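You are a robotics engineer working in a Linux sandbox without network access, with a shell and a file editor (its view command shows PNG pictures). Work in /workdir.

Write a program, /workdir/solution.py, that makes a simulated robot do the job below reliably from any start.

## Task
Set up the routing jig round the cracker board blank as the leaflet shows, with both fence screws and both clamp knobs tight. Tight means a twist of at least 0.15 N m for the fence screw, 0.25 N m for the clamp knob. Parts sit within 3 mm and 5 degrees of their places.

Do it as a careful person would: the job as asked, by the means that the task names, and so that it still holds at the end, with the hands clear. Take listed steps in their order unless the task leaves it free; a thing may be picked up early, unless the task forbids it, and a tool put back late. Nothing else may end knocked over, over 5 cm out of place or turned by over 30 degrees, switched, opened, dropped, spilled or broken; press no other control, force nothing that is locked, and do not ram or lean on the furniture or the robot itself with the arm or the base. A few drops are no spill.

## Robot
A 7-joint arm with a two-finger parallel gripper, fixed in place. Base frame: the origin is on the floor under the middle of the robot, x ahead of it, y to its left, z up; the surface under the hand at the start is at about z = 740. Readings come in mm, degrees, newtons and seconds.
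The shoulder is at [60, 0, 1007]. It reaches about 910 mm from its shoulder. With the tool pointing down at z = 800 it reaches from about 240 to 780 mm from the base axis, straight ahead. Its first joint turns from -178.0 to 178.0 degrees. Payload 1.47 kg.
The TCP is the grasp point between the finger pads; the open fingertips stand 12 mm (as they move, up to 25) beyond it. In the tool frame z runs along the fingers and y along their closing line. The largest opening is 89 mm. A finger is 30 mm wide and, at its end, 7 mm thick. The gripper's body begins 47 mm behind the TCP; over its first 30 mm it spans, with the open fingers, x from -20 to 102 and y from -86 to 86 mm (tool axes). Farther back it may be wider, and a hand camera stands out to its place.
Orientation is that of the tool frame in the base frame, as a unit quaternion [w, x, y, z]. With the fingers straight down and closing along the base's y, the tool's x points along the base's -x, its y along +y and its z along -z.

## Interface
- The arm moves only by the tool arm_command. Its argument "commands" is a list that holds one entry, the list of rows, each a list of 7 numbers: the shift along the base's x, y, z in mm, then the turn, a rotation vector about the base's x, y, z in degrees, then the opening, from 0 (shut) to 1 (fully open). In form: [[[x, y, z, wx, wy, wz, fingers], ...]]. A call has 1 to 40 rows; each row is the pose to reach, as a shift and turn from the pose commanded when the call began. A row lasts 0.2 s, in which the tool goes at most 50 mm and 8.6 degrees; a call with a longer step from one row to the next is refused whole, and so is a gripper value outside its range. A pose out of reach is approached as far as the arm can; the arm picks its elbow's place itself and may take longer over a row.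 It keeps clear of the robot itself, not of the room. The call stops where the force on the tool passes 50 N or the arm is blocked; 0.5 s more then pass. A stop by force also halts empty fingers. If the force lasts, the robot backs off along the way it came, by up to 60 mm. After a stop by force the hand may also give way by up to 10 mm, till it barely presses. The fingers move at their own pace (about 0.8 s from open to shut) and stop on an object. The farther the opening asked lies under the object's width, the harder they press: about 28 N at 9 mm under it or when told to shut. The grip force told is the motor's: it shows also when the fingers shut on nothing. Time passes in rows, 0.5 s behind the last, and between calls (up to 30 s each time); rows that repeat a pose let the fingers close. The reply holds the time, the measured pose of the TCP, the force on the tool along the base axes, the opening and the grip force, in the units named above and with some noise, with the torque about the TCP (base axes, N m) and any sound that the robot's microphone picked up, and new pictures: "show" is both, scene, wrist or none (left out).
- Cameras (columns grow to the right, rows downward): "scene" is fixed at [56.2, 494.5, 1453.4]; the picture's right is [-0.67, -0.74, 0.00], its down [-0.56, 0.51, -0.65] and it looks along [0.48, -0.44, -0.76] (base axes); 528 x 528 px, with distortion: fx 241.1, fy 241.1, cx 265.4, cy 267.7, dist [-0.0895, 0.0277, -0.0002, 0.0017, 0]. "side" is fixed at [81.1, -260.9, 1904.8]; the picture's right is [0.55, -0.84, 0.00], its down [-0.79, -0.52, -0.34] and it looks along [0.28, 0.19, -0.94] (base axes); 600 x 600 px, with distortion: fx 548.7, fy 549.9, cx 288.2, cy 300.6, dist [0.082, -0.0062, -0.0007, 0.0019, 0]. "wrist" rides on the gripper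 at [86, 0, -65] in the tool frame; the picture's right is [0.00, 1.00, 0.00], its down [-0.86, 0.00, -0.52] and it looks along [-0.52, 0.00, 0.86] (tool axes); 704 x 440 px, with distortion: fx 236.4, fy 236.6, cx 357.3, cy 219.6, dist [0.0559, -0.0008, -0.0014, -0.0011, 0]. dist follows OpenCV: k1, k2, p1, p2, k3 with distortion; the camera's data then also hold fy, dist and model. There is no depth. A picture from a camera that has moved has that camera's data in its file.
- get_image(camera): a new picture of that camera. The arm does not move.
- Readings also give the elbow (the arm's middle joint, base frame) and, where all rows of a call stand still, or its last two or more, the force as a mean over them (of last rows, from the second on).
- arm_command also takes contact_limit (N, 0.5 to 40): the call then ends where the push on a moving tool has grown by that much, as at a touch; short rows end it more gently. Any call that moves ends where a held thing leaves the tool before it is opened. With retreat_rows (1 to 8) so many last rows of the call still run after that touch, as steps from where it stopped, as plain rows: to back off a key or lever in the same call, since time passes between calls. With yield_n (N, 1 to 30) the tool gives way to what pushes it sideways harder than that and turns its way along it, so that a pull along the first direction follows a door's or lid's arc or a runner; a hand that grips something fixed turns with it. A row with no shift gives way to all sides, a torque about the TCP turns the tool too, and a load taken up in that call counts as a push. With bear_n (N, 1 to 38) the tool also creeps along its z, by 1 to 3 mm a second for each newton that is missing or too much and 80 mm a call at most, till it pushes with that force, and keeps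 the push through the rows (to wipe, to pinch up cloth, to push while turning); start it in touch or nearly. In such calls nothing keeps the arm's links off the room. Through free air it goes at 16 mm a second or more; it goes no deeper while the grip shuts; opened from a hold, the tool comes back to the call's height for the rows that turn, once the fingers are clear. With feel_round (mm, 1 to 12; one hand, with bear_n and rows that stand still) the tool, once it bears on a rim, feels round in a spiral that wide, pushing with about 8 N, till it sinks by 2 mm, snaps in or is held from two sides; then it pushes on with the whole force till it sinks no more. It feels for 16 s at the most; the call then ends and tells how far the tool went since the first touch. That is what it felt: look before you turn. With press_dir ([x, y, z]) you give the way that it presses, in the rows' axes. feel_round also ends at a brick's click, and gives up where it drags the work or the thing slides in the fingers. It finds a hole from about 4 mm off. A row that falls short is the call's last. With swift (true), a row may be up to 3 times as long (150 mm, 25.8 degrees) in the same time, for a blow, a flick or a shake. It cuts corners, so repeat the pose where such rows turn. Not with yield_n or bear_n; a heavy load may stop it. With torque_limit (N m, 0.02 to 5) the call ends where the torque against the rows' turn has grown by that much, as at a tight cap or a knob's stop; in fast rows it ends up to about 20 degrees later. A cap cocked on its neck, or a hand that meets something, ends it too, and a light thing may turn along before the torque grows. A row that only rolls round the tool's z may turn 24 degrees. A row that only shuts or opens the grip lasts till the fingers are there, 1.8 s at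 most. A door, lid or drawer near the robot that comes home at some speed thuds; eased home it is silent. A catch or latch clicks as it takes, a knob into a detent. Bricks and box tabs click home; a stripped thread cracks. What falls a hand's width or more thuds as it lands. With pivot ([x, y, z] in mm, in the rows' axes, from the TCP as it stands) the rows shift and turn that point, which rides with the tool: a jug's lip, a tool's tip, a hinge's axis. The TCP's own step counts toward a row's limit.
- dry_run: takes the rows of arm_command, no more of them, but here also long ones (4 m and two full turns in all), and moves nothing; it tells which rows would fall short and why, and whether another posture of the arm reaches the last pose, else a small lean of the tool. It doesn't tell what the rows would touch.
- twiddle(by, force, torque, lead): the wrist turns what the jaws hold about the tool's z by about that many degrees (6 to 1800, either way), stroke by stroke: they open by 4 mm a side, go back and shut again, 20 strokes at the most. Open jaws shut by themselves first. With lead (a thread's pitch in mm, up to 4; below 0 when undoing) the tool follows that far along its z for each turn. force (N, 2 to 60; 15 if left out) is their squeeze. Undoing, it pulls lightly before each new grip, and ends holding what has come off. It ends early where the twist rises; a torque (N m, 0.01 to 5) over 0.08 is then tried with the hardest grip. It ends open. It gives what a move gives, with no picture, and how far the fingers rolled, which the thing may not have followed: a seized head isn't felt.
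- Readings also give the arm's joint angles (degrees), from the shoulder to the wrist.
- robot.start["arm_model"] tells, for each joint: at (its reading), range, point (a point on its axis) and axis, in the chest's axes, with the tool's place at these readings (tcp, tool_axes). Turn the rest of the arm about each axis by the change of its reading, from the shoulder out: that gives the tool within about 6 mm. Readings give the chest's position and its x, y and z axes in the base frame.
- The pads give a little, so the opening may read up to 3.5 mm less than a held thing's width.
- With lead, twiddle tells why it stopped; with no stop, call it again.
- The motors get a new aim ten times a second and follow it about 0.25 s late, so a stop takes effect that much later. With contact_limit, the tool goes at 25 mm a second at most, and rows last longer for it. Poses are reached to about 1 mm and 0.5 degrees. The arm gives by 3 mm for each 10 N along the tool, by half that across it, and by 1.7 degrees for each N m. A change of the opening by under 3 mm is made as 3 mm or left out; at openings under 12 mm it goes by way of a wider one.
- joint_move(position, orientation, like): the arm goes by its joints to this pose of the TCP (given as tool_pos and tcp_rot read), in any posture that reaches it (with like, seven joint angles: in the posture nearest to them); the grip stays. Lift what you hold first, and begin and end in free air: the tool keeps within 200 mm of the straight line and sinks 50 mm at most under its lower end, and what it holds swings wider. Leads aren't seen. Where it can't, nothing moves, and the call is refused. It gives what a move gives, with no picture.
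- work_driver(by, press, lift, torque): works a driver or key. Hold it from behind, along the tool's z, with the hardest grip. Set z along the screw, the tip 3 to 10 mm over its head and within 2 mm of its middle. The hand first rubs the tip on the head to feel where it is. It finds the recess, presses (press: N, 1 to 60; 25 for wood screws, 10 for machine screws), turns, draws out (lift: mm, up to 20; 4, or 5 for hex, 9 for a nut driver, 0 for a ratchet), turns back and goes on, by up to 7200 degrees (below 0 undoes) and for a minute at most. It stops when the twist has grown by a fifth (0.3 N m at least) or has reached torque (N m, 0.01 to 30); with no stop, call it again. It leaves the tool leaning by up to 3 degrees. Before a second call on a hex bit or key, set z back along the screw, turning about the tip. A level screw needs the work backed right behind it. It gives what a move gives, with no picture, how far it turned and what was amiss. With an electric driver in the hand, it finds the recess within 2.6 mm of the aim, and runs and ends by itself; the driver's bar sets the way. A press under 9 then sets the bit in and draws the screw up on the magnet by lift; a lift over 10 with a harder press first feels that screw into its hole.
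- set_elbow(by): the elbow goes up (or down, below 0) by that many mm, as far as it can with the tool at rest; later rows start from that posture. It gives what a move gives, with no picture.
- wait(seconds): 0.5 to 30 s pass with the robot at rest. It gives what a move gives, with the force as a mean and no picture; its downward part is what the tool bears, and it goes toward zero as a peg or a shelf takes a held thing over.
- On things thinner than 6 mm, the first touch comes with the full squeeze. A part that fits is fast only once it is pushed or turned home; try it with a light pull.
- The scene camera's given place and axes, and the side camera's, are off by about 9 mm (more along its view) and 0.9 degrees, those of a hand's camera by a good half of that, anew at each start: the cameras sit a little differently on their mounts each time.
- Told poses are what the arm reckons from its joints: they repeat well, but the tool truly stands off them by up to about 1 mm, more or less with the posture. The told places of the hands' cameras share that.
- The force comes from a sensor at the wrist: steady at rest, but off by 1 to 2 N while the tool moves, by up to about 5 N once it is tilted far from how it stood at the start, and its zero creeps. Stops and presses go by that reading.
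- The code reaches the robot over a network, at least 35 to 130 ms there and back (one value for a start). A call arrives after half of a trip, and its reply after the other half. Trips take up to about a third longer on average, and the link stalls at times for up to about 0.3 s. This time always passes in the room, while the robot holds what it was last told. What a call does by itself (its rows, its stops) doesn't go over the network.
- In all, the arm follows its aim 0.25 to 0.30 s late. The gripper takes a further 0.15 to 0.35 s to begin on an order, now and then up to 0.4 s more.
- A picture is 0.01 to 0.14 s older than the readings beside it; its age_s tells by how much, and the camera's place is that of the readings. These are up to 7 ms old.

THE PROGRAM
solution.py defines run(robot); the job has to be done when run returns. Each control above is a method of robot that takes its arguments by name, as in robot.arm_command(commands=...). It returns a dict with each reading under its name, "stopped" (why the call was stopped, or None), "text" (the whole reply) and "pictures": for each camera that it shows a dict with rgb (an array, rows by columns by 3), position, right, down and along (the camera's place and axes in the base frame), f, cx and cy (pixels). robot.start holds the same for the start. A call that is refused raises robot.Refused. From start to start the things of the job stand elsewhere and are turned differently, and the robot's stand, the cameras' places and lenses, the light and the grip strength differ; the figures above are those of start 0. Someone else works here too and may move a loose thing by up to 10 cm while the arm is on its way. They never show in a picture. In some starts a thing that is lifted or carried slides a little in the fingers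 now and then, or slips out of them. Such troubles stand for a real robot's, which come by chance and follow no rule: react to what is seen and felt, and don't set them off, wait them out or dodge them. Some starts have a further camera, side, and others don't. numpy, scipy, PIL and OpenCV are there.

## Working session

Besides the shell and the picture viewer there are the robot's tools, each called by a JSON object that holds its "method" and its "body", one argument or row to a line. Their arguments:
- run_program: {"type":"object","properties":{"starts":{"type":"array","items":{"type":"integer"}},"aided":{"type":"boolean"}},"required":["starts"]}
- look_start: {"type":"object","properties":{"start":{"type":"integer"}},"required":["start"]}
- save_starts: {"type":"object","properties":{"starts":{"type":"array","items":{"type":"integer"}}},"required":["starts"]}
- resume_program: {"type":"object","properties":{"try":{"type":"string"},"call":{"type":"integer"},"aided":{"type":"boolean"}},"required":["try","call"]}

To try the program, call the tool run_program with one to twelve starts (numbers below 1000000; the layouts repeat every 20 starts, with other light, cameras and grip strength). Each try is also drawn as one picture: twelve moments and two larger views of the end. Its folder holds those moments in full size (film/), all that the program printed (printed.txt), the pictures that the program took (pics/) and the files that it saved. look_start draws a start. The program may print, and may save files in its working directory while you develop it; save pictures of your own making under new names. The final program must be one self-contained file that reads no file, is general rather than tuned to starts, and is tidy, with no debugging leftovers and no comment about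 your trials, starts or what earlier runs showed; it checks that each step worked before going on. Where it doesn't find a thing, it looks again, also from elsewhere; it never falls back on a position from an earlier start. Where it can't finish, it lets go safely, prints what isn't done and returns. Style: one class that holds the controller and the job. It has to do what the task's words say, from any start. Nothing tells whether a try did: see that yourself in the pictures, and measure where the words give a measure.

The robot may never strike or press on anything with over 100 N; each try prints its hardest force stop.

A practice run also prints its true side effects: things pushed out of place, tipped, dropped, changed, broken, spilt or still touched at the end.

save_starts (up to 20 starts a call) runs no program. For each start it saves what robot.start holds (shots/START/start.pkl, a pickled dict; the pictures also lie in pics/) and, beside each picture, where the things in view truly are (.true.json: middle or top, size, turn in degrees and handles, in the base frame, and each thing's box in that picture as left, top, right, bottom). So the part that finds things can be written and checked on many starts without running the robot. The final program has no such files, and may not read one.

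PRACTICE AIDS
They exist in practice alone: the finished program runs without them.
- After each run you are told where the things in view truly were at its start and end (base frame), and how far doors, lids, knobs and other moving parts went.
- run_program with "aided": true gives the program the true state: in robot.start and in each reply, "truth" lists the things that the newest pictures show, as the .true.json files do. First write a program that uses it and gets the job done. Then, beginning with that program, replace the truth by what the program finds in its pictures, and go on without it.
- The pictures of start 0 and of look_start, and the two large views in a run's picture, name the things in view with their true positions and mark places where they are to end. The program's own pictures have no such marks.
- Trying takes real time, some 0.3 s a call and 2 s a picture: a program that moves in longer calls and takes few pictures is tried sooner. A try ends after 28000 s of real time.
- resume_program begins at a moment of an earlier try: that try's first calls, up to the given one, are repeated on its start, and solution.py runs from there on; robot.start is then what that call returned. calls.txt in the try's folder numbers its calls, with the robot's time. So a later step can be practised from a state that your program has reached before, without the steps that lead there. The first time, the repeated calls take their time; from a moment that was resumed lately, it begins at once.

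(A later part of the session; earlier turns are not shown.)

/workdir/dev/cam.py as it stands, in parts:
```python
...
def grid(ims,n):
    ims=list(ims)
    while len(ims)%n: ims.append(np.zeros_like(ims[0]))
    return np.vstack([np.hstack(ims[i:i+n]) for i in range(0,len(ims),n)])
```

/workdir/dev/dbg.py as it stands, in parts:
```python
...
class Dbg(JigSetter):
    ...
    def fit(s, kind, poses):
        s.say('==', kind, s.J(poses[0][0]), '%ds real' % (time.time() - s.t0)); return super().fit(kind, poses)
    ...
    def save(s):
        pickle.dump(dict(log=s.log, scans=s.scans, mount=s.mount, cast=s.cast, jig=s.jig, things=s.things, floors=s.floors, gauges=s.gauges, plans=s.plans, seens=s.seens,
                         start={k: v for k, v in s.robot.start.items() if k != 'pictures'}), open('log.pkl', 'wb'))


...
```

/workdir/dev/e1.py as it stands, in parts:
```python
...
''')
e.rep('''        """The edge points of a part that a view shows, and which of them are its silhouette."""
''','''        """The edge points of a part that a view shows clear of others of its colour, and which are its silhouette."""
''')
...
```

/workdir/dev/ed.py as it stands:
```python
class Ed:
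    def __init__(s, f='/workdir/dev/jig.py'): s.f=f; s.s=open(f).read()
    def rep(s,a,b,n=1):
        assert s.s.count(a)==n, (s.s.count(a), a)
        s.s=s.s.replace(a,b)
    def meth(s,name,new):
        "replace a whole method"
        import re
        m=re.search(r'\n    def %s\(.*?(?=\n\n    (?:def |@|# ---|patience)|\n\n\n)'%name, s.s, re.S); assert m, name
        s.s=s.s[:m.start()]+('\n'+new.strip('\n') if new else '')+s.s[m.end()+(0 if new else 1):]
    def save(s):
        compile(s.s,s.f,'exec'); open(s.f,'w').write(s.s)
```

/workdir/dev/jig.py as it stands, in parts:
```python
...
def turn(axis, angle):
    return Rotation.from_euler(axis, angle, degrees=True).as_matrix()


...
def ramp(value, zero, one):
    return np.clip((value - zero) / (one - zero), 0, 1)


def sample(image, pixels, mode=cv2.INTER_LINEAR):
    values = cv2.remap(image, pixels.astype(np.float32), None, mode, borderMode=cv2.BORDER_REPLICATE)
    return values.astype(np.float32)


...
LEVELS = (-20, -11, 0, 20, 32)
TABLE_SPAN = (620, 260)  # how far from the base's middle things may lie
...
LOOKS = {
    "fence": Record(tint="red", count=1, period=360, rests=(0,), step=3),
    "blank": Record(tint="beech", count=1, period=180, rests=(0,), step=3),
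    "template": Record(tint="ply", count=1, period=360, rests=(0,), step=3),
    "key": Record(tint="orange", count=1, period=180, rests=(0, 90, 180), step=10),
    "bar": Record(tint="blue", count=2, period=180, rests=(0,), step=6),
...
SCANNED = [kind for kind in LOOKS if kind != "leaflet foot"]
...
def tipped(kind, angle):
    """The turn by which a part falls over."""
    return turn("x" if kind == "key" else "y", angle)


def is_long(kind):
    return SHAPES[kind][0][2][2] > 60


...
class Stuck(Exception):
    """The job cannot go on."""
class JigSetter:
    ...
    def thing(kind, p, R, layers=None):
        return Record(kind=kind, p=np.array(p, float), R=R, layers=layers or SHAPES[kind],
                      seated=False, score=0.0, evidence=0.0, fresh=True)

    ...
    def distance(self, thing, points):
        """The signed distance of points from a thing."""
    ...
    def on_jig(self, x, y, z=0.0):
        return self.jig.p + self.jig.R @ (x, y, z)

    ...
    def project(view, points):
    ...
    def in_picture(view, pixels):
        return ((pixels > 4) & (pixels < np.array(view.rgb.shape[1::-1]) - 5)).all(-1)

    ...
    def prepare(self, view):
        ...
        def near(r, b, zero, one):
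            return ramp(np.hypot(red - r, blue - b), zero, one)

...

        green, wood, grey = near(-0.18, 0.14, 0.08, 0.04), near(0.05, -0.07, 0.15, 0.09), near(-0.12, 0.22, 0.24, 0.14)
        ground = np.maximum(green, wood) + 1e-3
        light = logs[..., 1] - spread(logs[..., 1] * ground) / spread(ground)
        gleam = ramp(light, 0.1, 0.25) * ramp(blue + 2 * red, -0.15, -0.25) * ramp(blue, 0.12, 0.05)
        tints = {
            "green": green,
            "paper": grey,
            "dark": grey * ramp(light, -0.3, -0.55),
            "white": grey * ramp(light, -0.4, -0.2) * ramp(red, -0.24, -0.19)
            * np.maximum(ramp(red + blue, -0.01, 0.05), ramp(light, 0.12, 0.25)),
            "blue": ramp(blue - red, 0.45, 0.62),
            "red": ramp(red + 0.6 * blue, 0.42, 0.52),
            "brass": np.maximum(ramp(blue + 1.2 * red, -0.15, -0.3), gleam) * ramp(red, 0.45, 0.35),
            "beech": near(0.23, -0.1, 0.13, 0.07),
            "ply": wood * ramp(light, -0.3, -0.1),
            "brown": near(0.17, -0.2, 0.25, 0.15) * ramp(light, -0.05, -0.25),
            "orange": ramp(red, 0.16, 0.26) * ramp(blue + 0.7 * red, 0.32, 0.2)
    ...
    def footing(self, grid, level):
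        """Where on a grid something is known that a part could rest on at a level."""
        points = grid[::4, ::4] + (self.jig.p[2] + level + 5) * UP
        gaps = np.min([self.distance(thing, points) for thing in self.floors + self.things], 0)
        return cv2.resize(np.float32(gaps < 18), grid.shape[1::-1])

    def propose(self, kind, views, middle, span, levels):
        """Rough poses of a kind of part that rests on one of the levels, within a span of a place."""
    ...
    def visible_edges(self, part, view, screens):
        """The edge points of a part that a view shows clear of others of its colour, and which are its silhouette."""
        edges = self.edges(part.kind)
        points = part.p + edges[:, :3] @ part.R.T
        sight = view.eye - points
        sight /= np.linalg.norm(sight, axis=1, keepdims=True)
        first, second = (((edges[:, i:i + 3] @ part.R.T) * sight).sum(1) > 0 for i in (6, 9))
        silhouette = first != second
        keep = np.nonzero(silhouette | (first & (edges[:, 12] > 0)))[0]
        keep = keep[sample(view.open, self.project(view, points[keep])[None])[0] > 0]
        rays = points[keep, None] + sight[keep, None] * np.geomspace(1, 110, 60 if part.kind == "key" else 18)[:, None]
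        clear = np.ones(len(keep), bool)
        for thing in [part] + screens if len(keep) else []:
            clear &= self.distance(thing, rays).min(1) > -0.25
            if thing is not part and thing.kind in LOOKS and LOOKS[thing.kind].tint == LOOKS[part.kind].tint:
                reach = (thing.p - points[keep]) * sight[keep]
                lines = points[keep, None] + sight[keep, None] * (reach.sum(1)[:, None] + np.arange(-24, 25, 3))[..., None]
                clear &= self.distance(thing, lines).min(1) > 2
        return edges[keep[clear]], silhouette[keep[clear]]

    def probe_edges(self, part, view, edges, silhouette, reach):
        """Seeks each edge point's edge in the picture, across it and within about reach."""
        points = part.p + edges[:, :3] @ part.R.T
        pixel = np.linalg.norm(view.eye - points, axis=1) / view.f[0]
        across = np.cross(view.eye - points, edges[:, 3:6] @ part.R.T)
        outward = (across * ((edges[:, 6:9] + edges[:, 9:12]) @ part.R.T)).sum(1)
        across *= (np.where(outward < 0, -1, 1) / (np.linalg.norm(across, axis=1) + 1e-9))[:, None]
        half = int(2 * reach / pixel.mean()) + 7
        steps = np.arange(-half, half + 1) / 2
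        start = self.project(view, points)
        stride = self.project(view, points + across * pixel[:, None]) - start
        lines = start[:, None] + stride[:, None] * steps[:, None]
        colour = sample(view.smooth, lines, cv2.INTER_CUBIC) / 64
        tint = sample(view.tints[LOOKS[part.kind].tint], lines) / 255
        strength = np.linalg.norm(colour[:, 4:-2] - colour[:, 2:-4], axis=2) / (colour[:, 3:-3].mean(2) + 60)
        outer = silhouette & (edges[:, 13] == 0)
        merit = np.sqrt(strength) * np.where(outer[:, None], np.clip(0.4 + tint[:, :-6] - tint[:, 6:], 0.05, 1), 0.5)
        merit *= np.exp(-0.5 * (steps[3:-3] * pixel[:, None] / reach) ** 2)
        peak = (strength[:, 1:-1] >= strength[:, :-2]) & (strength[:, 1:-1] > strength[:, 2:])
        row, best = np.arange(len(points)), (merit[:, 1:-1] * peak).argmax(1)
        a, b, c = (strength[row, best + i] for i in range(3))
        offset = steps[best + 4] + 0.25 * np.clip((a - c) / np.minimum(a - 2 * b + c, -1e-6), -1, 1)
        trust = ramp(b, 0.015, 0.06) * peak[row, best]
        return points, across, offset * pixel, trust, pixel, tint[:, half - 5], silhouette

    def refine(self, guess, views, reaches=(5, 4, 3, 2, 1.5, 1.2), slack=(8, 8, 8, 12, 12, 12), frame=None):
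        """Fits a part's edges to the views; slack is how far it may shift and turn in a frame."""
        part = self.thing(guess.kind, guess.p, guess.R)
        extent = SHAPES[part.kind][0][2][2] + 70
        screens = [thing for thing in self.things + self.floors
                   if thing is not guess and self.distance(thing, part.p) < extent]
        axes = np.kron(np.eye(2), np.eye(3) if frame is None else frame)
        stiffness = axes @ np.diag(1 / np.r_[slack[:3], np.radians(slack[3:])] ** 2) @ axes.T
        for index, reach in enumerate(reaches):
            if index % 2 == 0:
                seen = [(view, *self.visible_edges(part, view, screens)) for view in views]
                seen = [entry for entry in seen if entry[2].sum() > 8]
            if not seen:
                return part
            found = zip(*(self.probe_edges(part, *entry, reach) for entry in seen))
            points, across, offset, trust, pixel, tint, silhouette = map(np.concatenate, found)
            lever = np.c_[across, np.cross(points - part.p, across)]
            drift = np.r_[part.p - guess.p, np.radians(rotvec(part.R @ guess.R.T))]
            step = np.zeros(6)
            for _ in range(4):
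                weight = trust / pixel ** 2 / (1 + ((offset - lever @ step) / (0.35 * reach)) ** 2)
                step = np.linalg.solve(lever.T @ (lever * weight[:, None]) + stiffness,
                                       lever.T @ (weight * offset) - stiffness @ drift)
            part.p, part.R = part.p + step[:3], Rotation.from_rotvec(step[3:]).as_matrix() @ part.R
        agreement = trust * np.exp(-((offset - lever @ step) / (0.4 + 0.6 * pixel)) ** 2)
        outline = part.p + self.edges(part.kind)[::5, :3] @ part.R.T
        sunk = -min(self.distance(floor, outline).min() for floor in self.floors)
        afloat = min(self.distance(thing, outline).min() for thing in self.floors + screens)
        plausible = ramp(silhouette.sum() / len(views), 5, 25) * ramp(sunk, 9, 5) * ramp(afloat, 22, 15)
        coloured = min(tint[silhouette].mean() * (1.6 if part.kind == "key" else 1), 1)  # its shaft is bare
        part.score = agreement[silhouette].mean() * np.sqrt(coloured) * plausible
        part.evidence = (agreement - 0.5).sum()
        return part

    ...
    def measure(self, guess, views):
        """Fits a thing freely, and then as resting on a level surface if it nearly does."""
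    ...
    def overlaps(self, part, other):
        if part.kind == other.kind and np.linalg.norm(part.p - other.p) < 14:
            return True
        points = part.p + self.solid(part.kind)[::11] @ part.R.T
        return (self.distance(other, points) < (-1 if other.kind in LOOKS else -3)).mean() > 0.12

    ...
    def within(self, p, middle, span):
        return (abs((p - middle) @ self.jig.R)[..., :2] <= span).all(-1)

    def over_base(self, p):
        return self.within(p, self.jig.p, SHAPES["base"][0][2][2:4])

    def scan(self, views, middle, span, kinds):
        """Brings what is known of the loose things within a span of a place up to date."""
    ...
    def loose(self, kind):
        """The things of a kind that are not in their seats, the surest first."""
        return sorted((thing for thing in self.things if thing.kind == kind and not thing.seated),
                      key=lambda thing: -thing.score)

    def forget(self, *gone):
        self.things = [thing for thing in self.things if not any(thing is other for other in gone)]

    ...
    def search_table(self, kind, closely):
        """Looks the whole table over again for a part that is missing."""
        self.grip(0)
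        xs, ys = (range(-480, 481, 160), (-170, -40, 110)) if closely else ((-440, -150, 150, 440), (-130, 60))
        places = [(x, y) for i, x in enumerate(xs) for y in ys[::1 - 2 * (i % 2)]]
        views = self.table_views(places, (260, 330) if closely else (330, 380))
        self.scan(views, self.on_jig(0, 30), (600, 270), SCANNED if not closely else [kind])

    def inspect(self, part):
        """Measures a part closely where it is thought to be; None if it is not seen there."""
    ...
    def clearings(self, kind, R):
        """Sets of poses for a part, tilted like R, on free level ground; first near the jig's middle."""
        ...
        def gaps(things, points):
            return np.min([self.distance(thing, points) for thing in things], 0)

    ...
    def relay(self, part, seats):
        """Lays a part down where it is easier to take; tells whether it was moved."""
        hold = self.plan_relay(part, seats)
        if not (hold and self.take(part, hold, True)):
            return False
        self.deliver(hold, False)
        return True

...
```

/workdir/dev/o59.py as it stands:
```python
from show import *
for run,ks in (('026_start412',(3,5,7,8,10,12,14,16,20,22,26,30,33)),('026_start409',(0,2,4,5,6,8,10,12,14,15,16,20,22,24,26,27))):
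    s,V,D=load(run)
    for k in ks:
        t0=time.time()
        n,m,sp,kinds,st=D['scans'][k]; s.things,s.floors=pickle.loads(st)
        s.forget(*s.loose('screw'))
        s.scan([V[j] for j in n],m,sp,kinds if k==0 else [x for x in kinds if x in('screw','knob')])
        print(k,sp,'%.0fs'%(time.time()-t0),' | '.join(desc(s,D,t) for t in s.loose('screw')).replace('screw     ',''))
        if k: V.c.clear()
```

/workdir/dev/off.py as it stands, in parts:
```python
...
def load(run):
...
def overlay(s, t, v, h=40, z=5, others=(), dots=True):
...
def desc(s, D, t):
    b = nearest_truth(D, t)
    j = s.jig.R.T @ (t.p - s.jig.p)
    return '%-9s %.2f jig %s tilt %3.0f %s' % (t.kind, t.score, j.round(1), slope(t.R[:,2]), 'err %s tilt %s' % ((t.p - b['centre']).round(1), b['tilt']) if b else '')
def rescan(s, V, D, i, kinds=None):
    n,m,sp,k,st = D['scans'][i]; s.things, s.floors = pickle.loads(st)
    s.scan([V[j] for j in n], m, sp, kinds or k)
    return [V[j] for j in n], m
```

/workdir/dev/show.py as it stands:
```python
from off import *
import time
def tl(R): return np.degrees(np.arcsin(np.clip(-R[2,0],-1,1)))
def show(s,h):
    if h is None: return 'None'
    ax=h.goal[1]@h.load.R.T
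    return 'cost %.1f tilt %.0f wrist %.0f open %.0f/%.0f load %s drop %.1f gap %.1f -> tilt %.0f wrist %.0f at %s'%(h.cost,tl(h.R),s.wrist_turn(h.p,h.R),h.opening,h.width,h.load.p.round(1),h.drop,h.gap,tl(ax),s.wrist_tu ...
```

View /tmp/a.png

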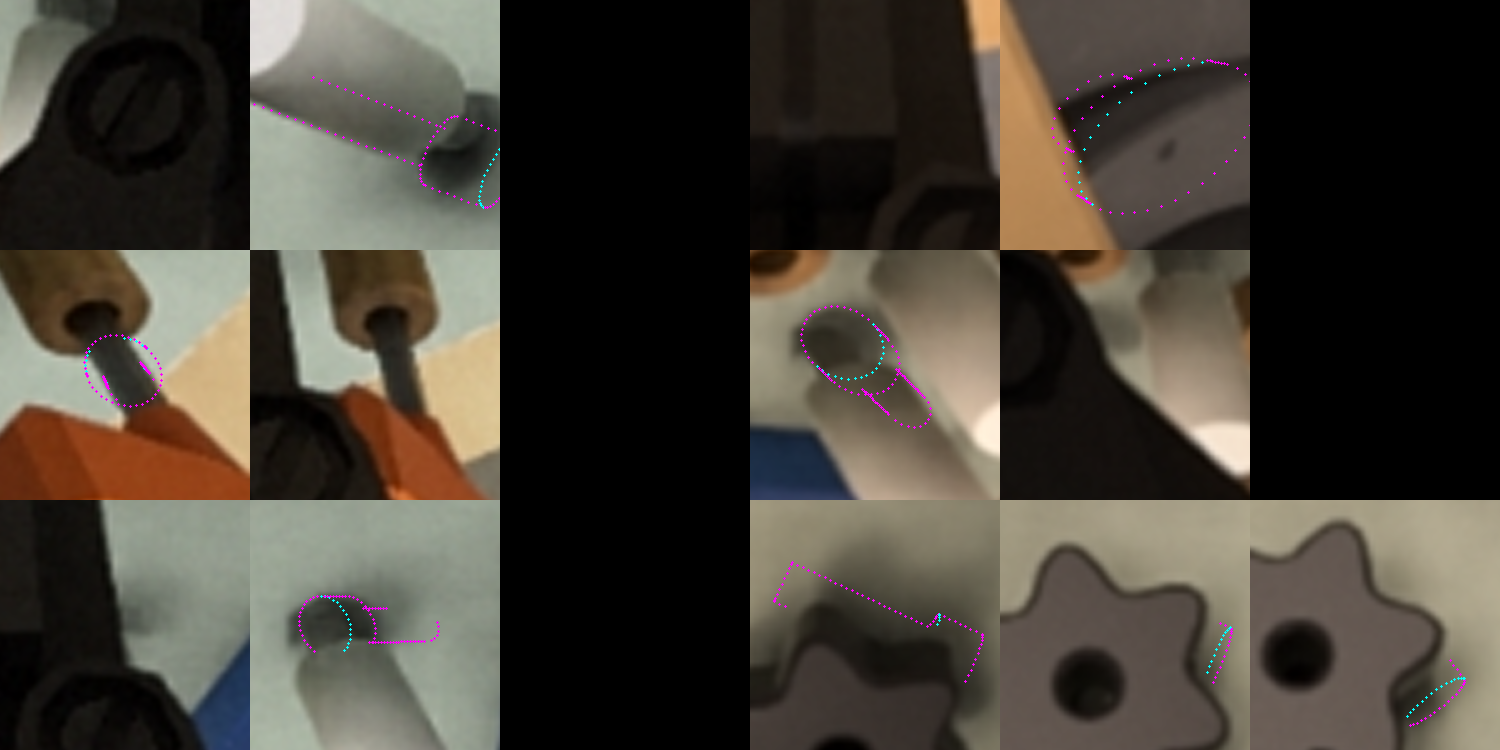

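```bash
cd /workdir/dev; cat > e2.py <<'EOF'
from ed import Ed
e=Ed()
e.rep('''        """The edge points of a part that a view shows clear of others of its colour, and which are its silhouette."""
''','''        """The edge points of a part that a view shows, and which of them are its silhouette."""
''')
e.rep('''            if thing is not part and thing.kind in LOOKS and LOOKS[thing.kind].tint == LOOKS[part.kind].tint:
                reach = (thing.p - points[keep]) * sight[keep]
                lines = points[keep, None] + sight[keep, None] * (reach.sum(1)[:, None] + np.arange(-24, 25, 3))[..., None]
                clear &= self.distance(thing, lines).min(1) > 2
''','')
e.rep('''    def probe_edges(self, part, view, edges, silhouette, reach):
        """Seeks each edge point's edge in the picture, across it and within about reach."""
''','''    def in_line(self, thing, view, points):
        """Which points a view shows on a small thing or just beside it."""
        sight = (points - view.eye) / np.linalg.norm(points - view.eye, axis=1, keepdims=True)
        depths = (sight @ (thing.p - view.eye))[:, None] + np.arange(-24, 25, 3)
        return self.distance(thing, view.eye + sight[:, None] * depths[..., None]).min(1) < 2

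    def probe_edges(self, part, view, edges, silhouette, reach, twins):
        """Seeks each edge point's edge in the picture, within about reach; not on twins of the same colour."""
''')
e.rep('''        trust = ramp(b, 0.015, 0.06) * peak[row, best]
''','''        trust = ramp(b, 0.015, 0.06) * peak[row, best]
        for twin in twins:
            trust *= ~self.in_line(twin, view, points)
''')
e.rep('''        axes = np.kron(np.eye(2), np.eye(3) if frame is None else frame)
''','''        twins = [thing for thing in screens if thing.kind != part.kind and thing.kind in LOOKS
                 and LOOKS[thing.kind].tint == LOOKS[part.kind].tint]
        axes = np.kron(np.eye(2), np.eye(3) if frame is None else frame)
''')
e.rep("self.probe_edges(part, *entry, reach) for","self.probe_edges(part, *entry, reach, twins) for")
e.rep('''ramp(sunk, 9, 5) * ramp(afloat, 22, 15)
''','''ramp(sunk, 9, 5) * ramp(afloat, 22, 15)
        plausible *= min(len(seen) / min(len(views), 2), 1)
''')
e.rep('''        gaps = np.min([self.distance(thing, points) for thing in self.floors + self.things], 0)
        return cv2.resize(np.float32(gaps < 18), grid.shape[1::-1])
''','''        gaps = [self.distance(thing, points) for thing in self.floors + self.things]
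        possible = (np.min(gaps, 0) < 18) & (np.min(gaps[:len(self.floors)], 0) > -3)
        return cv2.resize(np.float32(possible), grid.shape[1::-1])
''')
e.rep('''            "dark": grey * ramp(light, -0.3, -0.55),
''','''            "dark": np.maximum(grey * ramp(light, -0.3, -0.55), near(-0.12, 0.22, 0.38, 0.28) * ramp(light, -0.5, -0.8)),
''')
e.save()
EOF
python e2.py; grep -n "probe_edges\|self.floors.append\|self.floors =\|self.floors +=" jig.py dbg.py | cut -c1-170; time python o59.py
```

```text
jig.py:194:        self.floors = []          # surfaces that things lie on
jig.py:692:        self.floors = [base, self.thing("table", base.p, base.R)]
jig.py:856:    def probe_edges(self, part, view, edges, silhouette, reach, twins):
jig.py:899:            found = zip(*(self.probe_edges(part, *entry, reach, twins) for entry in seen))
jig.py:1060:                self.floors.append(self.thing("board", (*middle, self.jig.p[2]), turn("z", yaw),
3 (200, 200) 1s 0.76 jig [  1.4 -51.1   5.6] tilt  83 err [-0.6 -0.2  0.1] tilt 83 | 0.35 jig [-146.1 -238.3  -14.4] tilt  83 err [-187.7  147.2  -19.9] tilt 83
5 (160, 160) 1s 0.31 jig [-130.1 -255.2   -3. ] tilt   0 err [-204.7  131.3   -8.5] tilt 83
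7 (70, 70) 2s 
8 (160, 160) 1s 0.26 jig [367.5  79.7  -5.4] tilt  83 err [118.3 127.7   0.1] tilt 83
10 (160, 160) 1s 0.30 jig [347.6  65.3  25.6] tilt  83 err [103.9 147.6  31.1] tilt 83
12 (160, 160) 1s 
14 (160, 160) 1s 0.28 jig [349.9  74.6  -7.4] tilt  71 err [113.3 145.4  -2. ] tilt 83
16 (160, 160) 1s 0.33 jig [495.7 -81.4  11.6] tilt  27 err [-42.7  -0.5  17.1] tilt 83
20 (160, 160) 1s 
22 (160, 160) 1s 0.38 jig [468.3  45.4  25.6] tilt  83 err [84.1 26.9 31.1] tilt 83
26 (160, 160) 1s 
30 (160, 160) 1s 0.39 jig [346.1  76.3  -0.2] tilt 134 err [114.9 149.2   5.3] tilt 83
33 (600, 270) 11s 0.65 jig [  1.  -51.1   5.6] tilt  83 err [-0.5  0.2  0.1] tilt 83
0 (600, 250) 37s 0.63 jig [512.8 -16.3  -5.4] tilt  83 err [1.5 1.2 0.7] tilt 83 | 0.44 jig [-315.2   78.     3.4] tilt 101 err [-176.3  206.6   -7.5] tilt 0
2 (70, 70) 2s 0.74 jig [512.5 -17.1  -5.4] tilt  83 err [0.7 0.8 0.7] tilt 83
4 (70, 70) 1s 
5 (70, 70) 2s 0.30 jig [ 442.2 -159.1   10.7] tilt  96 err [-149.4  -50.1   16.8] tilt 83
6 (160, 160) 1s 0.48 jig [455.8  48.2  17.4] tilt  83 err [-21.3  -8.9  23.5] tilt 83
8 (160, 160) 1s 0.64 jig [463.6  71.3  -5.4] tilt  83 err [0.5 2.  0.7] tilt 83
10 (160, 160) 1s 0.27 jig [ 456.2 -231.     4.8] tilt  31 err [-190.2 -110.9   10.9] tilt 83
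12 (160, 160) 1s 0.27 jig [338.6 -92.6  25.6] tilt  83 err [-175.8   70.1   31.7] tilt 83
14 (160, 160) 1s 0.55 jig [464.2  68.7  -5.4] tilt  83 err [-0.9 -0.3  0.7] tilt 83
15 (70, 70) 2s 0.36 jig [ 398.4 -110.5  -10.5] tilt  78 err [-146.1   15.3   -4.4] tilt 83
16 (70, 70) 2s 
20 (160, 160) 1s 0.36 jig [306.1 -66.3  -5.4] tilt  83 err [-208.2   15.7    0.7] tilt 83
22 (160, 160) 1s 0.44 jig [320.9 -98.6  -8.5] tilt  73 err [-192.5   78.4   -2.5] tilt 83
24 (160, 160) 1s 0.63 jig [459.3  51.7   7.5] tilt  83 err [-16.4  -8.9  13.6] tilt 83
26 (160, 160) 1s 0.72 jig [464.5  70.8  -5.4] tilt  83 err [0.8 1.  0.7] tilt 83
27 (70, 70) 1s 0.80 jig [464.6  70.8  -5.4] tilt  83 err [0.9 0.9 0.7] tilt 83
real	1m20.290s
user	1m20.150s
sys	0m1.375s
```

```bash
cd /workdir/dev; cat > o61.py <<'EOF'
from show import *
s,V,D=load('026_start409')
n,m,sp,kinds,st=D['scans'][1]; s.things,s.floors=pickle.loads(st)
n,m,sp,kinds,_=D['scans'][0]
s.forget(*s.loose('screw')); vs=[V[j] for j in n]
for g in s.propose('screw',vs,m,sp,LEVELS[:3]):
    f=s.measure(g,vs); print('   guess',desc(s,D,g)[14:50],'->',desc(s,D,f))
t=s.thing('screw',s.on_jig(464.6,70.8,-5.4),s.jig.R@turn('z',-157.2)@tipped('screw',83))
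others=[x for x in s.things+s.floors if s.distance(x,t.p)<76]
print(desc(s,D,s.measure(t,vs)),[(int(s.visible_edges(t,v,others)[1].sum()),int(np.linalg.norm(v.eye-t.p))) for v in vs])
g=s.thing('screw',s.on_jig(-315.2,78,3.4),np.eye(3))
ims=[overlay(s,t,v,25,5,others,dots=False) for v in vs if s.in_picture(v,s.project(v,t.p))][:6]
ims2=[overlay(s,g,v,25,5,others,dots=False) for v in vs if s.in_picture(v,s.project(v,g.p))][:6]
pad=lambda L: np.hstack(L+[L[0]*0]*(6-len(L)))
cv2.imwrite('/tmp/a.png',np.vstack([pad(ims),pad(ims2)])[...,::-1])
EOF
time python o61.py
```

```text
   guess  jig [ 86.  228.5   6. ] tilt   0 er -> screw     0.00 jig [ 91.6 230.9   4.3] tilt  11 err [155.8  91.7  -6.6] tilt 0
   guess  jig [-17.5 215.    6. ] tilt   0 er -> screw     0.00 jig [-19.8 216.6   3.1] tilt   1 err [130.9  96.2  -7.8] tilt 0
   guess  jig [-593.5  224.     6. ] tilt   0 -> screw     0.08 jig [-598.2  225.4    3.8] tilt  18 err [-272.5  510.8   -7.1] tilt 0
   guess  jig [398.  -83.5  17. ] tilt   0 er -> screw     0.01 jig [399.2 -83.   16.5] tilt   1 err [-126.    34.2   22.6] tilt 83
   guess  jig [-502.   68.    6.] tilt   0 er -> screw     0.02 jig [-505.1   72.1   -0.6] tilt  10 err [-314.9  336.6  -11.6] tilt 0
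   guess  jig [503.  -7.   6.] tilt   0 err [ -> screw     0.05 jig [507.   -6.6   1.3] tilt  10 err [ 4.2 12.2  7.4] tilt 83
   guess  jig [512.  -16.   -5.4] tilt  83 er -> screw     0.63 jig [512.8 -16.3  -5.4] tilt  83 err [1.5 1.2 0.7] tilt 83
   guess  jig [464.   71.   -5.4] tilt  83 er -> screw     0.37 jig [464.7  71.1  -5.4] tilt  83 err [1.2 1.1 0.7] tilt 83
   guess  jig [-316.    77.     5.6] tilt  83 -> screw     0.44 jig [-315.2   78.     3.4] tilt 101 err [-176.3  206.6   -7.5] tilt 0
   guess  jig [-361.    81.5   -5.4] tilt  83 -> screw     0.23 jig [-362.4   83.8   -3.3] tilt  81 err [-205.6  244.1  -14.2] tilt 0
   guess  jig [-490.    74.     5.6] tilt  83 -> screw     0.11 jig [-493.    75.6    6.7] tilt  81 err [-303.8  330.5   -4.2] tilt 0
   guess  jig [-337.    77.     5.6] tilt  83 -> screw     0.35 jig [-336.4   77.6    5.6] tilt  83 err [-191.5  221.3   -5.3] tilt 0
screw     0.15 jig [466.5  71.3  -7.7] tilt  83 err [ 2.6 -0.2 -1.6] tilt 83 [(0, 523), (0, 268), (0, 638), (0, 446), (0, 529), (0, 442), (0, 487), (0, 767), (0, 541), (0, 413), (27, 358), (114, 321), (111, 357), (0, 831), (0, 1042), (0, 978)]
real	0m5.197s
user	0m5.303s
sys	0m0.264s
```

View /tmp/a.png

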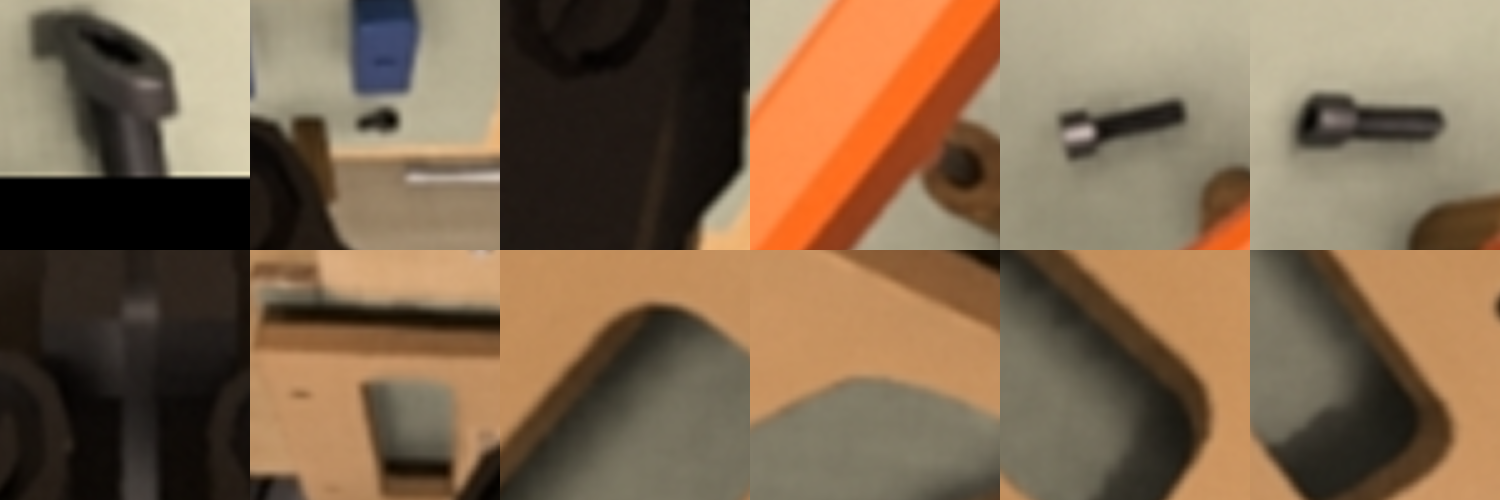

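```bash
cd /workdir/dev; cat > e3.py <<'EOF'
from ed import Ed
e=Ed()
e.rep('''        plausible = ramp(silhouette.sum() / len(views), 5, 25) * ramp(sunk, 9, 5) * ramp(afloat, 22, 15)
        plausible *= min(len(seen) / min(len(views), 2), 1)
''','''        shown = ramp(silhouette.sum() / min(len(views), 3), 5, 25) * min(len(seen) / min(len(views), 2), 1)
        plausible = shown * ramp(sunk, 9, 5) * ramp(afloat, 22, 15)
''')
e.rep('''            "dark": np.maximum(grey * ramp(light, -0.3, -0.55), near(-0.12, 0.22, 0.38, 0.28) * ramp(light, -0.5, -0.8)),
''','''            "dark": np.maximum(grey * ramp(light, -0.3, -0.55), greyish * ramp(light, -0.5, -0.8)),
''')
e.rep('''        green, wood, grey = near(-0.18, 0.14, 0.08, 0.04), near(0.05, -0.07, 0.15, 0.09), near(-0.12, 0.22, 0.24, 0.14)
''','''        green, wood = near(-0.18, 0.14, 0.08, 0.04), near(0.05, -0.07, 0.15, 0.09)
        grey, greyish = near(-0.12, 0.22, 0.24, 0.14), near(-0.12, 0.22, 0.38, 0.28)
''')
e.meth('find','''
    def find(self, kind, near=None, avoid=()):
        """A loose part of a kind, measured closely; the one nearest to a place if that is given."""
        def tried(thing):
            return sum(np.linalg.norm(thing.p - p) < 12 for other, p in self.dead_ends if other == kind)

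        def rank(thing):
            return (any(np.linalg.norm(thing.p - p) < 12 for p in avoid), tried(thing), thing.score < SURE,
                    np.linalg.norm(thing.p - (self.jig.p if near is None else near)))

        for search in range(4):
            if search:
                self.forget(*self.loose(kind))
                self.search_table(kind, closely=search > 1)
                self.dead_ends = [entry for entry in self.dead_ends if entry[0] != kind]
            for _ in range(5):
                sighting = min((thing for thing in self.loose(kind) if tried(thing) < 2), key=rank, default=None)
                if sighting is None:
                    break
                part = self.inspect(sighting)
                if part is not None:
                    return part
                self.dead_ends.append((kind, sighting.p))
        raise Stuck(f"no loose {kind} was found")
''')
e.meth('open_ground','''
    def open_ground(self, part, R, on_base):
        """Poses for a part, tilted like R, on the first few clearings; on the base only if that is allowed."""
        known = self.things
        self.forget(part)
        allowed = (poses for poses in self.clearings(part.kind, R)
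                   if poses and (on_base or not self.over_base(poses[0][0])))
        poses = sum(itertools.islice(allowed, 5), [])
        self.things = known
        return poses
''')
e.rep("self.open_ground(part, rest @ tipped(part.kind, angle))","self.open_ground(part, rest @ tipped(part.kind, angle), bool(seats))")
e.rep("self.open_ground(part, rest) if","self.open_ground(part, rest, bool(seats)) if")
e.rep('''        others = [thing for kind in ("peg", "post", "bar", "knob", "screw") for thing in self.loose(kind)
                  if thing is not part and self.distance(thing, part.p) < 70]
        other = others and self.inspect(min(others, key=lambda thing: self.distance(thing, part.p)))
        if other:
            self.relay(other, None)
''','''        others = [thing for kind in SMALL_PARTS for thing in self.loose(kind)
                  if thing is not part and self.distance(thing, part.p) < 70]
        if others:
            self.move_away(min(others, key=lambda thing: self.distance(thing, part.p)))

    def move_away(self, sighting):
        """Lays a part that is not wanted yet down on free ground beside the jig."""
        part = self.inspect(sighting)
        if part is not None:
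            self.relay(part, None)

    def clear_seat(self, kind, pose):
        """Takes parts of other kinds off the jig where they lie in the way of a seat."""
        seat = self.thing(kind, *pose)
        for thing in [thing for other in SMALL_PARTS if other != kind for thing in self.loose(other)]:
            if thing.score >= SURE and self.over_base(thing.p) and self.distance(seat, thing.p) < 45:
                self.move_away(thing)
''')
e.rep('''        for _ in range(12):
            part = self.find(kind, near, avoid)
''','''        for _ in range(12):
            self.clear_seat(kind, poses[0])
            part = self.find(kind, near, avoid)
''')
e.rep('''DOUBTFUL, SURE =''','''SMALL_PARTS = ("screw", "peg", "post", "bar", "knob")
DOUBTFUL, SURE =''')
e.save()
EOF
python e3.py; awk 'length>120{print FILENAME": "FNR}' jig.py; grep -n "open_ground" jig.py dbg.py mock.py | cut -c1-160; cat > o62.py <<'EOF'
"survey only"
from show import *
import glob
for run in sys.argv[1:]:
    s,V,D=load(run); t0=time.time()
    vs,m=rescan(s,V,D,0); tr=[o for v in vs for o in v.truth or []]; out=[]
    for kind in SCANNED:
        if kind=='socket': out.append('so%d'%len(s.loose(kind))); continue
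        L=[o for o in tr if o['name'].split()[-1]==kind]; r=[]
        for t in s.loose(kind):
            c=t.p-(39*t.R[:,2] if kind=='key' else 0)
            e=min(np.linalg.norm(c-o['centre']) for o in L) if L else -1
            r.append('%.2f'%t.score+('!%.0f'%e if e>5 else ''))
        out.append(kind[:2]+' '+','.join(r)+('?' if len(r)<LOOKS[kind].count else ''))
    print(run[4:],'%ds'%(time.time()-t0),' '.join(out),flush=True)
    V.c.clear()
EOF
(timeout 560 python o62.py $(cd ../runs; ls -d 026_*))
```

```text
jig.py:1297:    def open_ground(self, part, R, on_base):
jig.py:1315:                poses = self.open_ground(part, rest @ tipped(part.kind, angle), bool(seats))
jig.py:1317:        yield [(p, axes) for p, axes in self.open_ground(part, rest, bool(seats)) if np.linalg.norm(p - part.p) > 60]
start400 35s fe 0.83 bl 0.76 te 0.62 ke 0.83 ba 0.80,0.77 kn 0.82,0.81 po 0.56,0.46!10 pe 0.78,0.75,0.71 sc 0.79,0.66 so7
start401 34s fe 0.81 bl 0.70 te 0.57 ke 0.80 ba 0.77,0.76 kn 0.78,0.72 po 0.60,0.41!10 pe 0.72,0.68,0.64 sc 0.70,0.70 so7
start405 38s fe 0.76 bl 0.68 te 0.58 ke 0.83 ba 0.69,0.66 kn 0.78,0.73 po 0.53,0.51 pe 0.77,0.75,0.63 sc 0.65!847,0.56 so7
start407 34s fe 0.77 bl 0.68 te 0.58 ke 0.83 ba 0.76,0.75 kn 0.81,0.71 po 0.60,0.58 pe 0.80,0.73,0.68 sc 0.73,0.70 so7
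start409 34s fe 0.79 bl 0.70 te 0.51 ke 0.77 ba 0.73,0.70 kn 0.75,0.68 po 0.52,0.43!11 pe 0.76,0.75,0.66 sc 0.68,0.66 so7
start411 34s fe 0.87 bl 0.74 te 0.64 ke 0.83 ba 0.80,0.70 kn 0.86,0.83 po 0.62,0.62 pe 0.81,0.79,0.73 sc 0.80,0.69 so7
start412 36s fe 0.77 bl 0.69 te 0.57 ke 0.85 ba 0.73,0.69 kn 0.79,0.73 po 0.61,0.52!13 pe 0.79,0.78,0.66 sc 0.72,0.67 so7
start414 35s fe 0.81 bl 0.67 te 0.54 ke 0.81 ba 0.73,0.73 kn 0.79,0.78 po 0.54,0.53 pe 0.78,0.75,0.61 sc 0.74,0.53 so7
start416 36s fe 0.72 bl 0.74 te 0.53 ke 0.79 ba 0.71,0.60 kn 0.75,0.69 po 0.46,0.42!10 pe 0.71,0.70,0.66 sc 0.68,0.63 so7
start417 38s fe 0.77 bl 0.72 te 0.57 ke 0.80 ba 0.79,0.76 kn 0.76,0.73 po 0.60,0.60 pe 0.81,0.76,0.53 sc 0.76,0.71 so7
start418 34s fe 0.78 bl 0.70 te 0.57 ke 0.84 ba 0.76,0.74 kn 0.83,0.71 po 0.58,0.40!10 pe 0.77,0.76,0.73 sc 0.72,0.64 so7
start419 33s fe 0.75 bl ? te 0.56 ke 0.83 ba 0.76,0.71 kn 0.82,0.60 po 0.55,0.48!11 pe 0.80,0.79,0.66 sc 0.72,0.57 so7
```

```bash
cd /workdir/dev; grep -h "scan 0" ../runs/026_start419/ev.txt ../runs/026_start405/ev.txt | cut -c1-260; grep -n "blank" ../runs/026_start419/ev.txt | cut -c1-200 | head; cat > o63.py <<'EOF'
from show import *
s,V,D=load('026_start405')
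vs,m=rescan(s,V,D,0)
print([desc(s,D,t) for t in s.loose('screw')])
g=s.loose('screw')[0]
others=[x for x in s.things+s.floors if x is not g and s.distance(x,g.p)<76]
print([(int(s.visible_edges(g,v,others)[1].sum()),int(np.linalg.norm(v.eye-g.p))) for v in vs])
ims=[overlay(s,g,v,25,5,others) for v in vs if s.visible_edges(g,v,others)[1].sum()>8][:6]
pad=lambda L: np.hstack(L+[L[0]*0]*(6-len(L)))
s,V,D=load('026_start419')
n,m,sp,kinds,st=D['scans'][0]; s.things,s.floors=pickle.loads(st); vs=[V[j] for j in n]
s.scan(vs,m,sp,['fence'])
for g in s.propose('blank',vs,m,sp,LEVELS[:3]):
    f=s.measure(g,vs); print('   guess',desc(s,D,g)[14:50],'->',desc(s,D,f))
o=[o for v in vs for o in v.truth or [] if 'blank' in o['name']][0]; print(o)
t=s.thing('blank',o['centre'],np.eye(3))
ims2=[overlay(s,t,v,125,1,dots=False) for v in vs if s.in_picture(v,s.project(v,t.p))][-6:]
cv2.imwrite('/tmp/a.png',np.vstack([pad(ims),pad(ims2)])[...,::-1])
EOF
time python o63.py
```

```text
#35 58s   scan 0 [ 0. 10.  0.] (600, 250) fence:0.75 blank:0.63 template:0.56 key:0.83 bar:0.76,0.71 knob:0.82,0.51 post:0.55,0.48 peg:0.79,0.79,0.60 screw:0.72,0.40 socket:0.79,0.78,0.77,0.72,0.70,0.57
#35 56s   scan 0 [ 0. 10.  0.] (600, 250) fence:0.43 blank:0.68 template:0.58 key:0.83 bar:0.69,0.66 knob:0.77,0.72 post:0.53,0.51 peg:0.77,0.75,0.63 screw:0.55,0.48 socket:0.80,0.78,0.77,0.76,0.61,0.53,0.25
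1:#35 58s   scan 0 [ 0. 10.  0.] (600, 250) fence:0.75 blank:0.63 template:0.56 key:0.83 bar:0.76,0.71 knob:0.82,0.51 post:0.55,0.48 peg:0.79,0.79,0.60 screw:0.72,0.40 socket:0.79,0.78,0.77,0.72,0.70,
94:#935 1622s == blank [ -0. -15.  10.] 2949s real
95:#942 1635s  inspect 17 blank 0.67 [-423.6  -33.6   -1. ] t0 y5.3 err [-0.5  0.2  0.2] t0
99:#982 1700s  seen_at 11 blank 0.91 [  0.1 -15.1   8.4] t1 y-0.2 err [-0.8  0.6 -1.4] t0 miss [ 0.1 -0.1 -1.6]
['screw     0.65 jig [-396.9   71.4  -10.2] tilt  83 err [125.2 316.8 -15.9] tilt 83', 'screw     0.56 jig [448.4  81.2  -5.4] tilt  83 err [ 0.1  1.5 -0.1] tilt 83']
[(0, 489), (0, 706), (41, 397), (0, 510), (0, 472), (0, 578), (0, 529), (0, 228), (0, 462), (0, 773), (0, 987), (0, 966), (0, 791), (46, 382), (34, 378), (8, 344)]
   guess  jig [-428.  -35.   -1.] tilt   0 er -> blank     0.63 jig [-424.3  -33.7   -1. ] tilt   0 err [-0.7  0.9  0.2] tilt 0
{'name': 'cracker board blank', 'centre': [476.0, 279.0, 759.0], 'size': [280.0, 64.0, 20.0], 'yaw': -85.0, 'tilt': 0, 'foot_top_z': [749.0, 769.0]}
real	0m42.077s
user	0m42.198s
sys	0m0.979s
```

View /tmp/a.png

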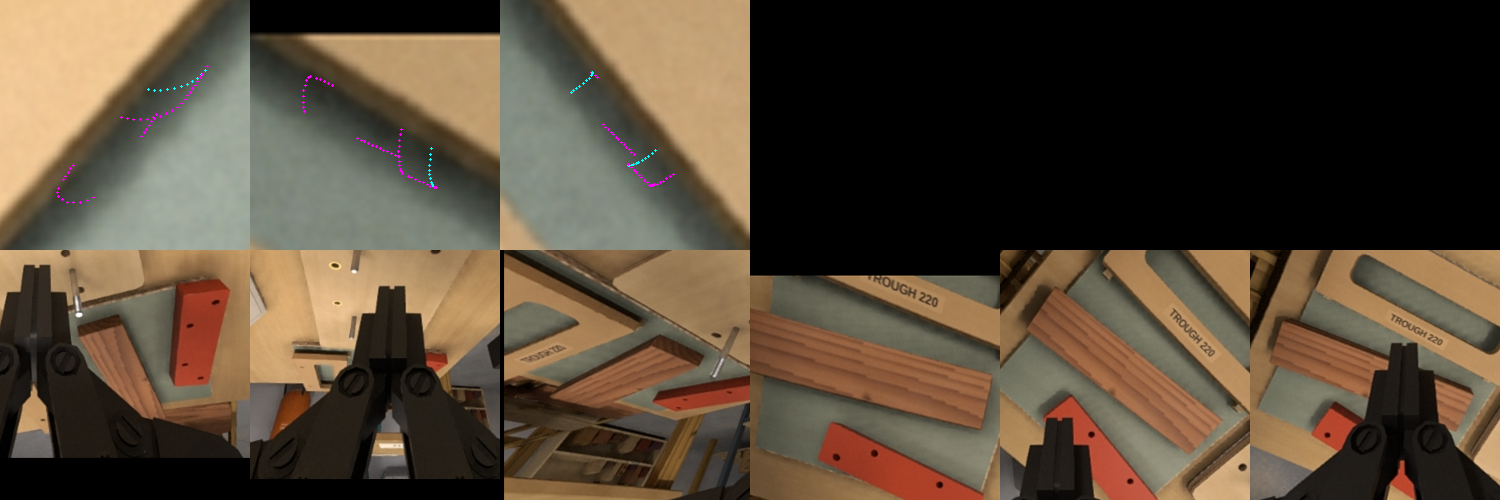

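```bash
cd /workdir/dev; cat > e4.py <<'EOF'
from ed import Ed
e=Ed()
e.rep('''        """Which of two overlapping fits is believed: a knob's lobes look like screws."""
        return thing.score + 0.4 * (thing.kind == "knob" and thing.score > 0.35)
''','''        """Which of two overlapping fits is believed: a knob's lobes look like screws, a board's grain like much."""
        return thing.score + 0.4 * ((thing.kind == "knob" or is_long(thing.kind)) and thing.score > 0.35)
''')
e.rep('''                if fit.score < DOUBTFUL or not self.within(fit.p, self.jig.p, TABLE_SPAN):
                    continue
''','''                if (fit.score < DOUBTFUL or not self.within(fit.p, self.jig.p, TABLE_SPAN)
                        or sum(thing.score > fit.score and self.within(thing.p, middle, span)
                               for thing in self.loose(kind)) >= count):
                    continue
''')
e.save()
EOF
python e4.py; cat > o64.py <<'EOF'
from show import *
def stat(s,t,vs):
    others=[x for x in s.things+s.floors if x is not t and s.distance(x,t.p)<76]
    B=[];P=[]
    for v in vs:
        E,sil=s.visible_edges(t,v,others)
        if sil.sum()<=8: continue
        pts,across,off,trust,pixel,tint,_=s.probe_edges(t,v,E,sil,1.2,[])
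        q=pts+across*off[:,None]
        a=sample(v.smooth,s.project(v,q-across*pixel[:,None]*1.5)[None])[0]/64
        b=sample(v.smooth,s.project(v,q+across*pixel[:,None]*1.5)[None])[0]/64
        k=sil&(E[:,13]==0)
        P.append(np.log((b.max(1)+10)/(a.max(1)+10))[k])
    if not P: return '-'
    P=np.concatenate(P); return '%.2f(%.2f)'%(np.median(P),ramp(P,0.1,0.4).mean())
for run in ['026_start405','026_start409','026_start412','026_start416','026_start418']:
    s,V,D=load(run); real=[];ghost=[]
    for k,(n,m,sp,kinds,st) in enumerate(D['scans']):
        if 'screw' not in kinds or (k>26 and run[-3:]!='412'): continue
        s.things,s.floors=pickle.loads(D['scans'][1][4] if k==0 else st); s.forget(*s.loose('screw'))
        if sum(t.seated and t.kind=='screw' for t in s.things)==2: continue
        vs=[V[j] for j in n]; tr=[o for v in vs for o in v.truth or [] if 'screw' in o['name']]
        got=[]
        for g in s.propose('screw',vs,m,sp,LEVELS[:4]):
            f=s.measure(g,vs)
            if f.score<0.33 or any(np.linalg.norm(f.p-x.p)<10 for x in got) or any(s.overlaps(f,x) for x in s.things): continue
            got.append(f)
            e=min([np.linalg.norm(f.p-o['centre']) for o in tr]+[999])
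            (real if e<5 else ghost).append('%d:%.2f/%s'%(k,f.score,stat(s,f,vs)))
        if k: V.c.clear()
    print(run,'REAL',' '.join(real),'\n   GHOST',' '.join(ghost))
    out=[]
    for sn in D['seens']:
        pass
print(D['seens'][1][:3] if D['seens'] else None)
EOF
time python o64.py; grep -n "seens" dbg.py | cut -c1-220
```

```text
026_start405 REAL 0:0.66/0.63(0.69) 0:0.56/0.75(0.79) 2:0.75/0.85(0.92) 3:0.38/0.45(0.74) 4:0.76/0.88(0.92) 5:0.69/0.86(0.91) 6:0.47/0.65(0.64) 7:0.53/0.76(0.71) 8:0.72/0.86(0.94) 10:0.70/0.79(0.91) 
   GHOST 0:0.43/0.15(0.43) 0:0.37/0.27(0.49) 0:0.48/0.36(0.58) 0:0.39/0.09(0.23) 0:0.44/0.30(0.51) 0:0.65/0.34(0.65) 6:0.44/0.41(0.58)
026_start409 REAL 0:0.68/0.94(0.94) 0:0.64/0.78(0.85) 2:0.74/0.81(0.94) 3:0.70/0.80(0.93) 8:0.64/0.91(0.84) 14:0.55/0.89(0.70) 25:0.71/0.77(0.89) 26:0.72/0.78(0.89) 
   GHOST 0:0.38/0.36(0.56) 0:0.45/0.34(0.59) 0:0.52/0.33(0.57) 0:0.35/0.28(0.50) 6:0.38/0.34(0.54) 6:0.34/0.15(0.46) 6:0.48/0.64(0.76) 14:0.43/0.36(0.70) 15:0.35/0.20(0.43) 20:0.36/0.21(0.45) 22:0.44/0.40(0.64) 22:0.44/0.06(0.42) 24:0.63/0.99(0.71) 24:0.51/1.03(0.78) 24:0.35/0.27(0.51)
026_start412 REAL 0:0.72/1.09(0.95) 0:0.67/1.06(0.88) 2:0.79/1.03(0.94) 3:0.76/1.05(0.98) 6:0.82/0.96(0.95) 33:0.65/1.16(0.96) 
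   GHOST 0:0.43/0.00(0.33) 0:0.35/0.87(0.63) 0:0.39/0.25(0.51) 0:0.59/0.74(0.73) 0:0.50/1.05(0.83) 0:0.46/0.57(0.67) 0:0.40/0.59(0.71) 3:0.35/0.06(0.43) 4:0.46/0.05(0.32) 5:0.46/0.05(0.32) 5:0.36/0.05(0.23) 6:0.38/0.44(0.58) 11:0.34/0.14(0.38) 16:0.33/0.38(0.58) 22:0.33/1.08(1.00) 22:0.38/1.03(0.88) 24:0.45/0.15(0.48) 28:0.43/0.40(0.76) 29:0.39/0.13(0.40) 30:0.39/0.29(0.52) 30:0.37/0.28(0.52) 33:0.44/0.19(0.48) 33:0.40/0.12(0.32) 33:0.57/0.26(0.46) 33:0.49/0.31(0.62) 33:0.47/0.27(0.53) 33:0.55/0.29(0.59) 33:0.42/0.27(0.55)
026_start416 REAL 0:0.68/1.04(0.94) 0:0.63/0.91(0.92) 2:0.76/0.93(0.95) 2:0.68/0.82(0.92) 3:0.77/0.88(0.96) 
   GHOST 0:0.40/0.17(0.43) 0:0.43/0.63(0.70) 0:0.39/0.28(0.55) 0:0.38/0.07(0.39)
026_start418 REAL 0:0.72/1.06(0.91) 0:0.64/0.95(0.82) 2:0.77/0.89(0.91) 3:0.77/0.88(0.96) 4:0.82/0.88(0.94) 
   GHOST 0:0.48/0.45(0.63) 0:0.57/0.16(0.28) 0:0.45/0.31(0.54)
(31, 'screw', [array([566.32, -41.16, 775.91]), array([[ 0.26,  0.97,  0.  ],
       [-0.97,  0.26,  0.  ],
       [ 0.  ,  0.  ,  1.  ]])])
18:        s.stats = []; s.seens = []
122:        s.seens.append((len(s.log), kind, pose, s.state())); r = super().seen_at(kind, pose)
123:        s.say(' seen_at', len(s.seens) - 1, s.d(r, 2), 'miss', s.jig.R.T @ (r.p - pose[0])); return r
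128:        pickle.dump(dict(log=s.log, scans=s.scans, mount=s.mount, cast=s.cast, jig=s.jig, things=s.things, floors=s.floors, gauges=s.gauges, plans=s.plans, seens=s.seens,
real	1m9.273s
user	1m9.402s
sys	0m1.236s
```

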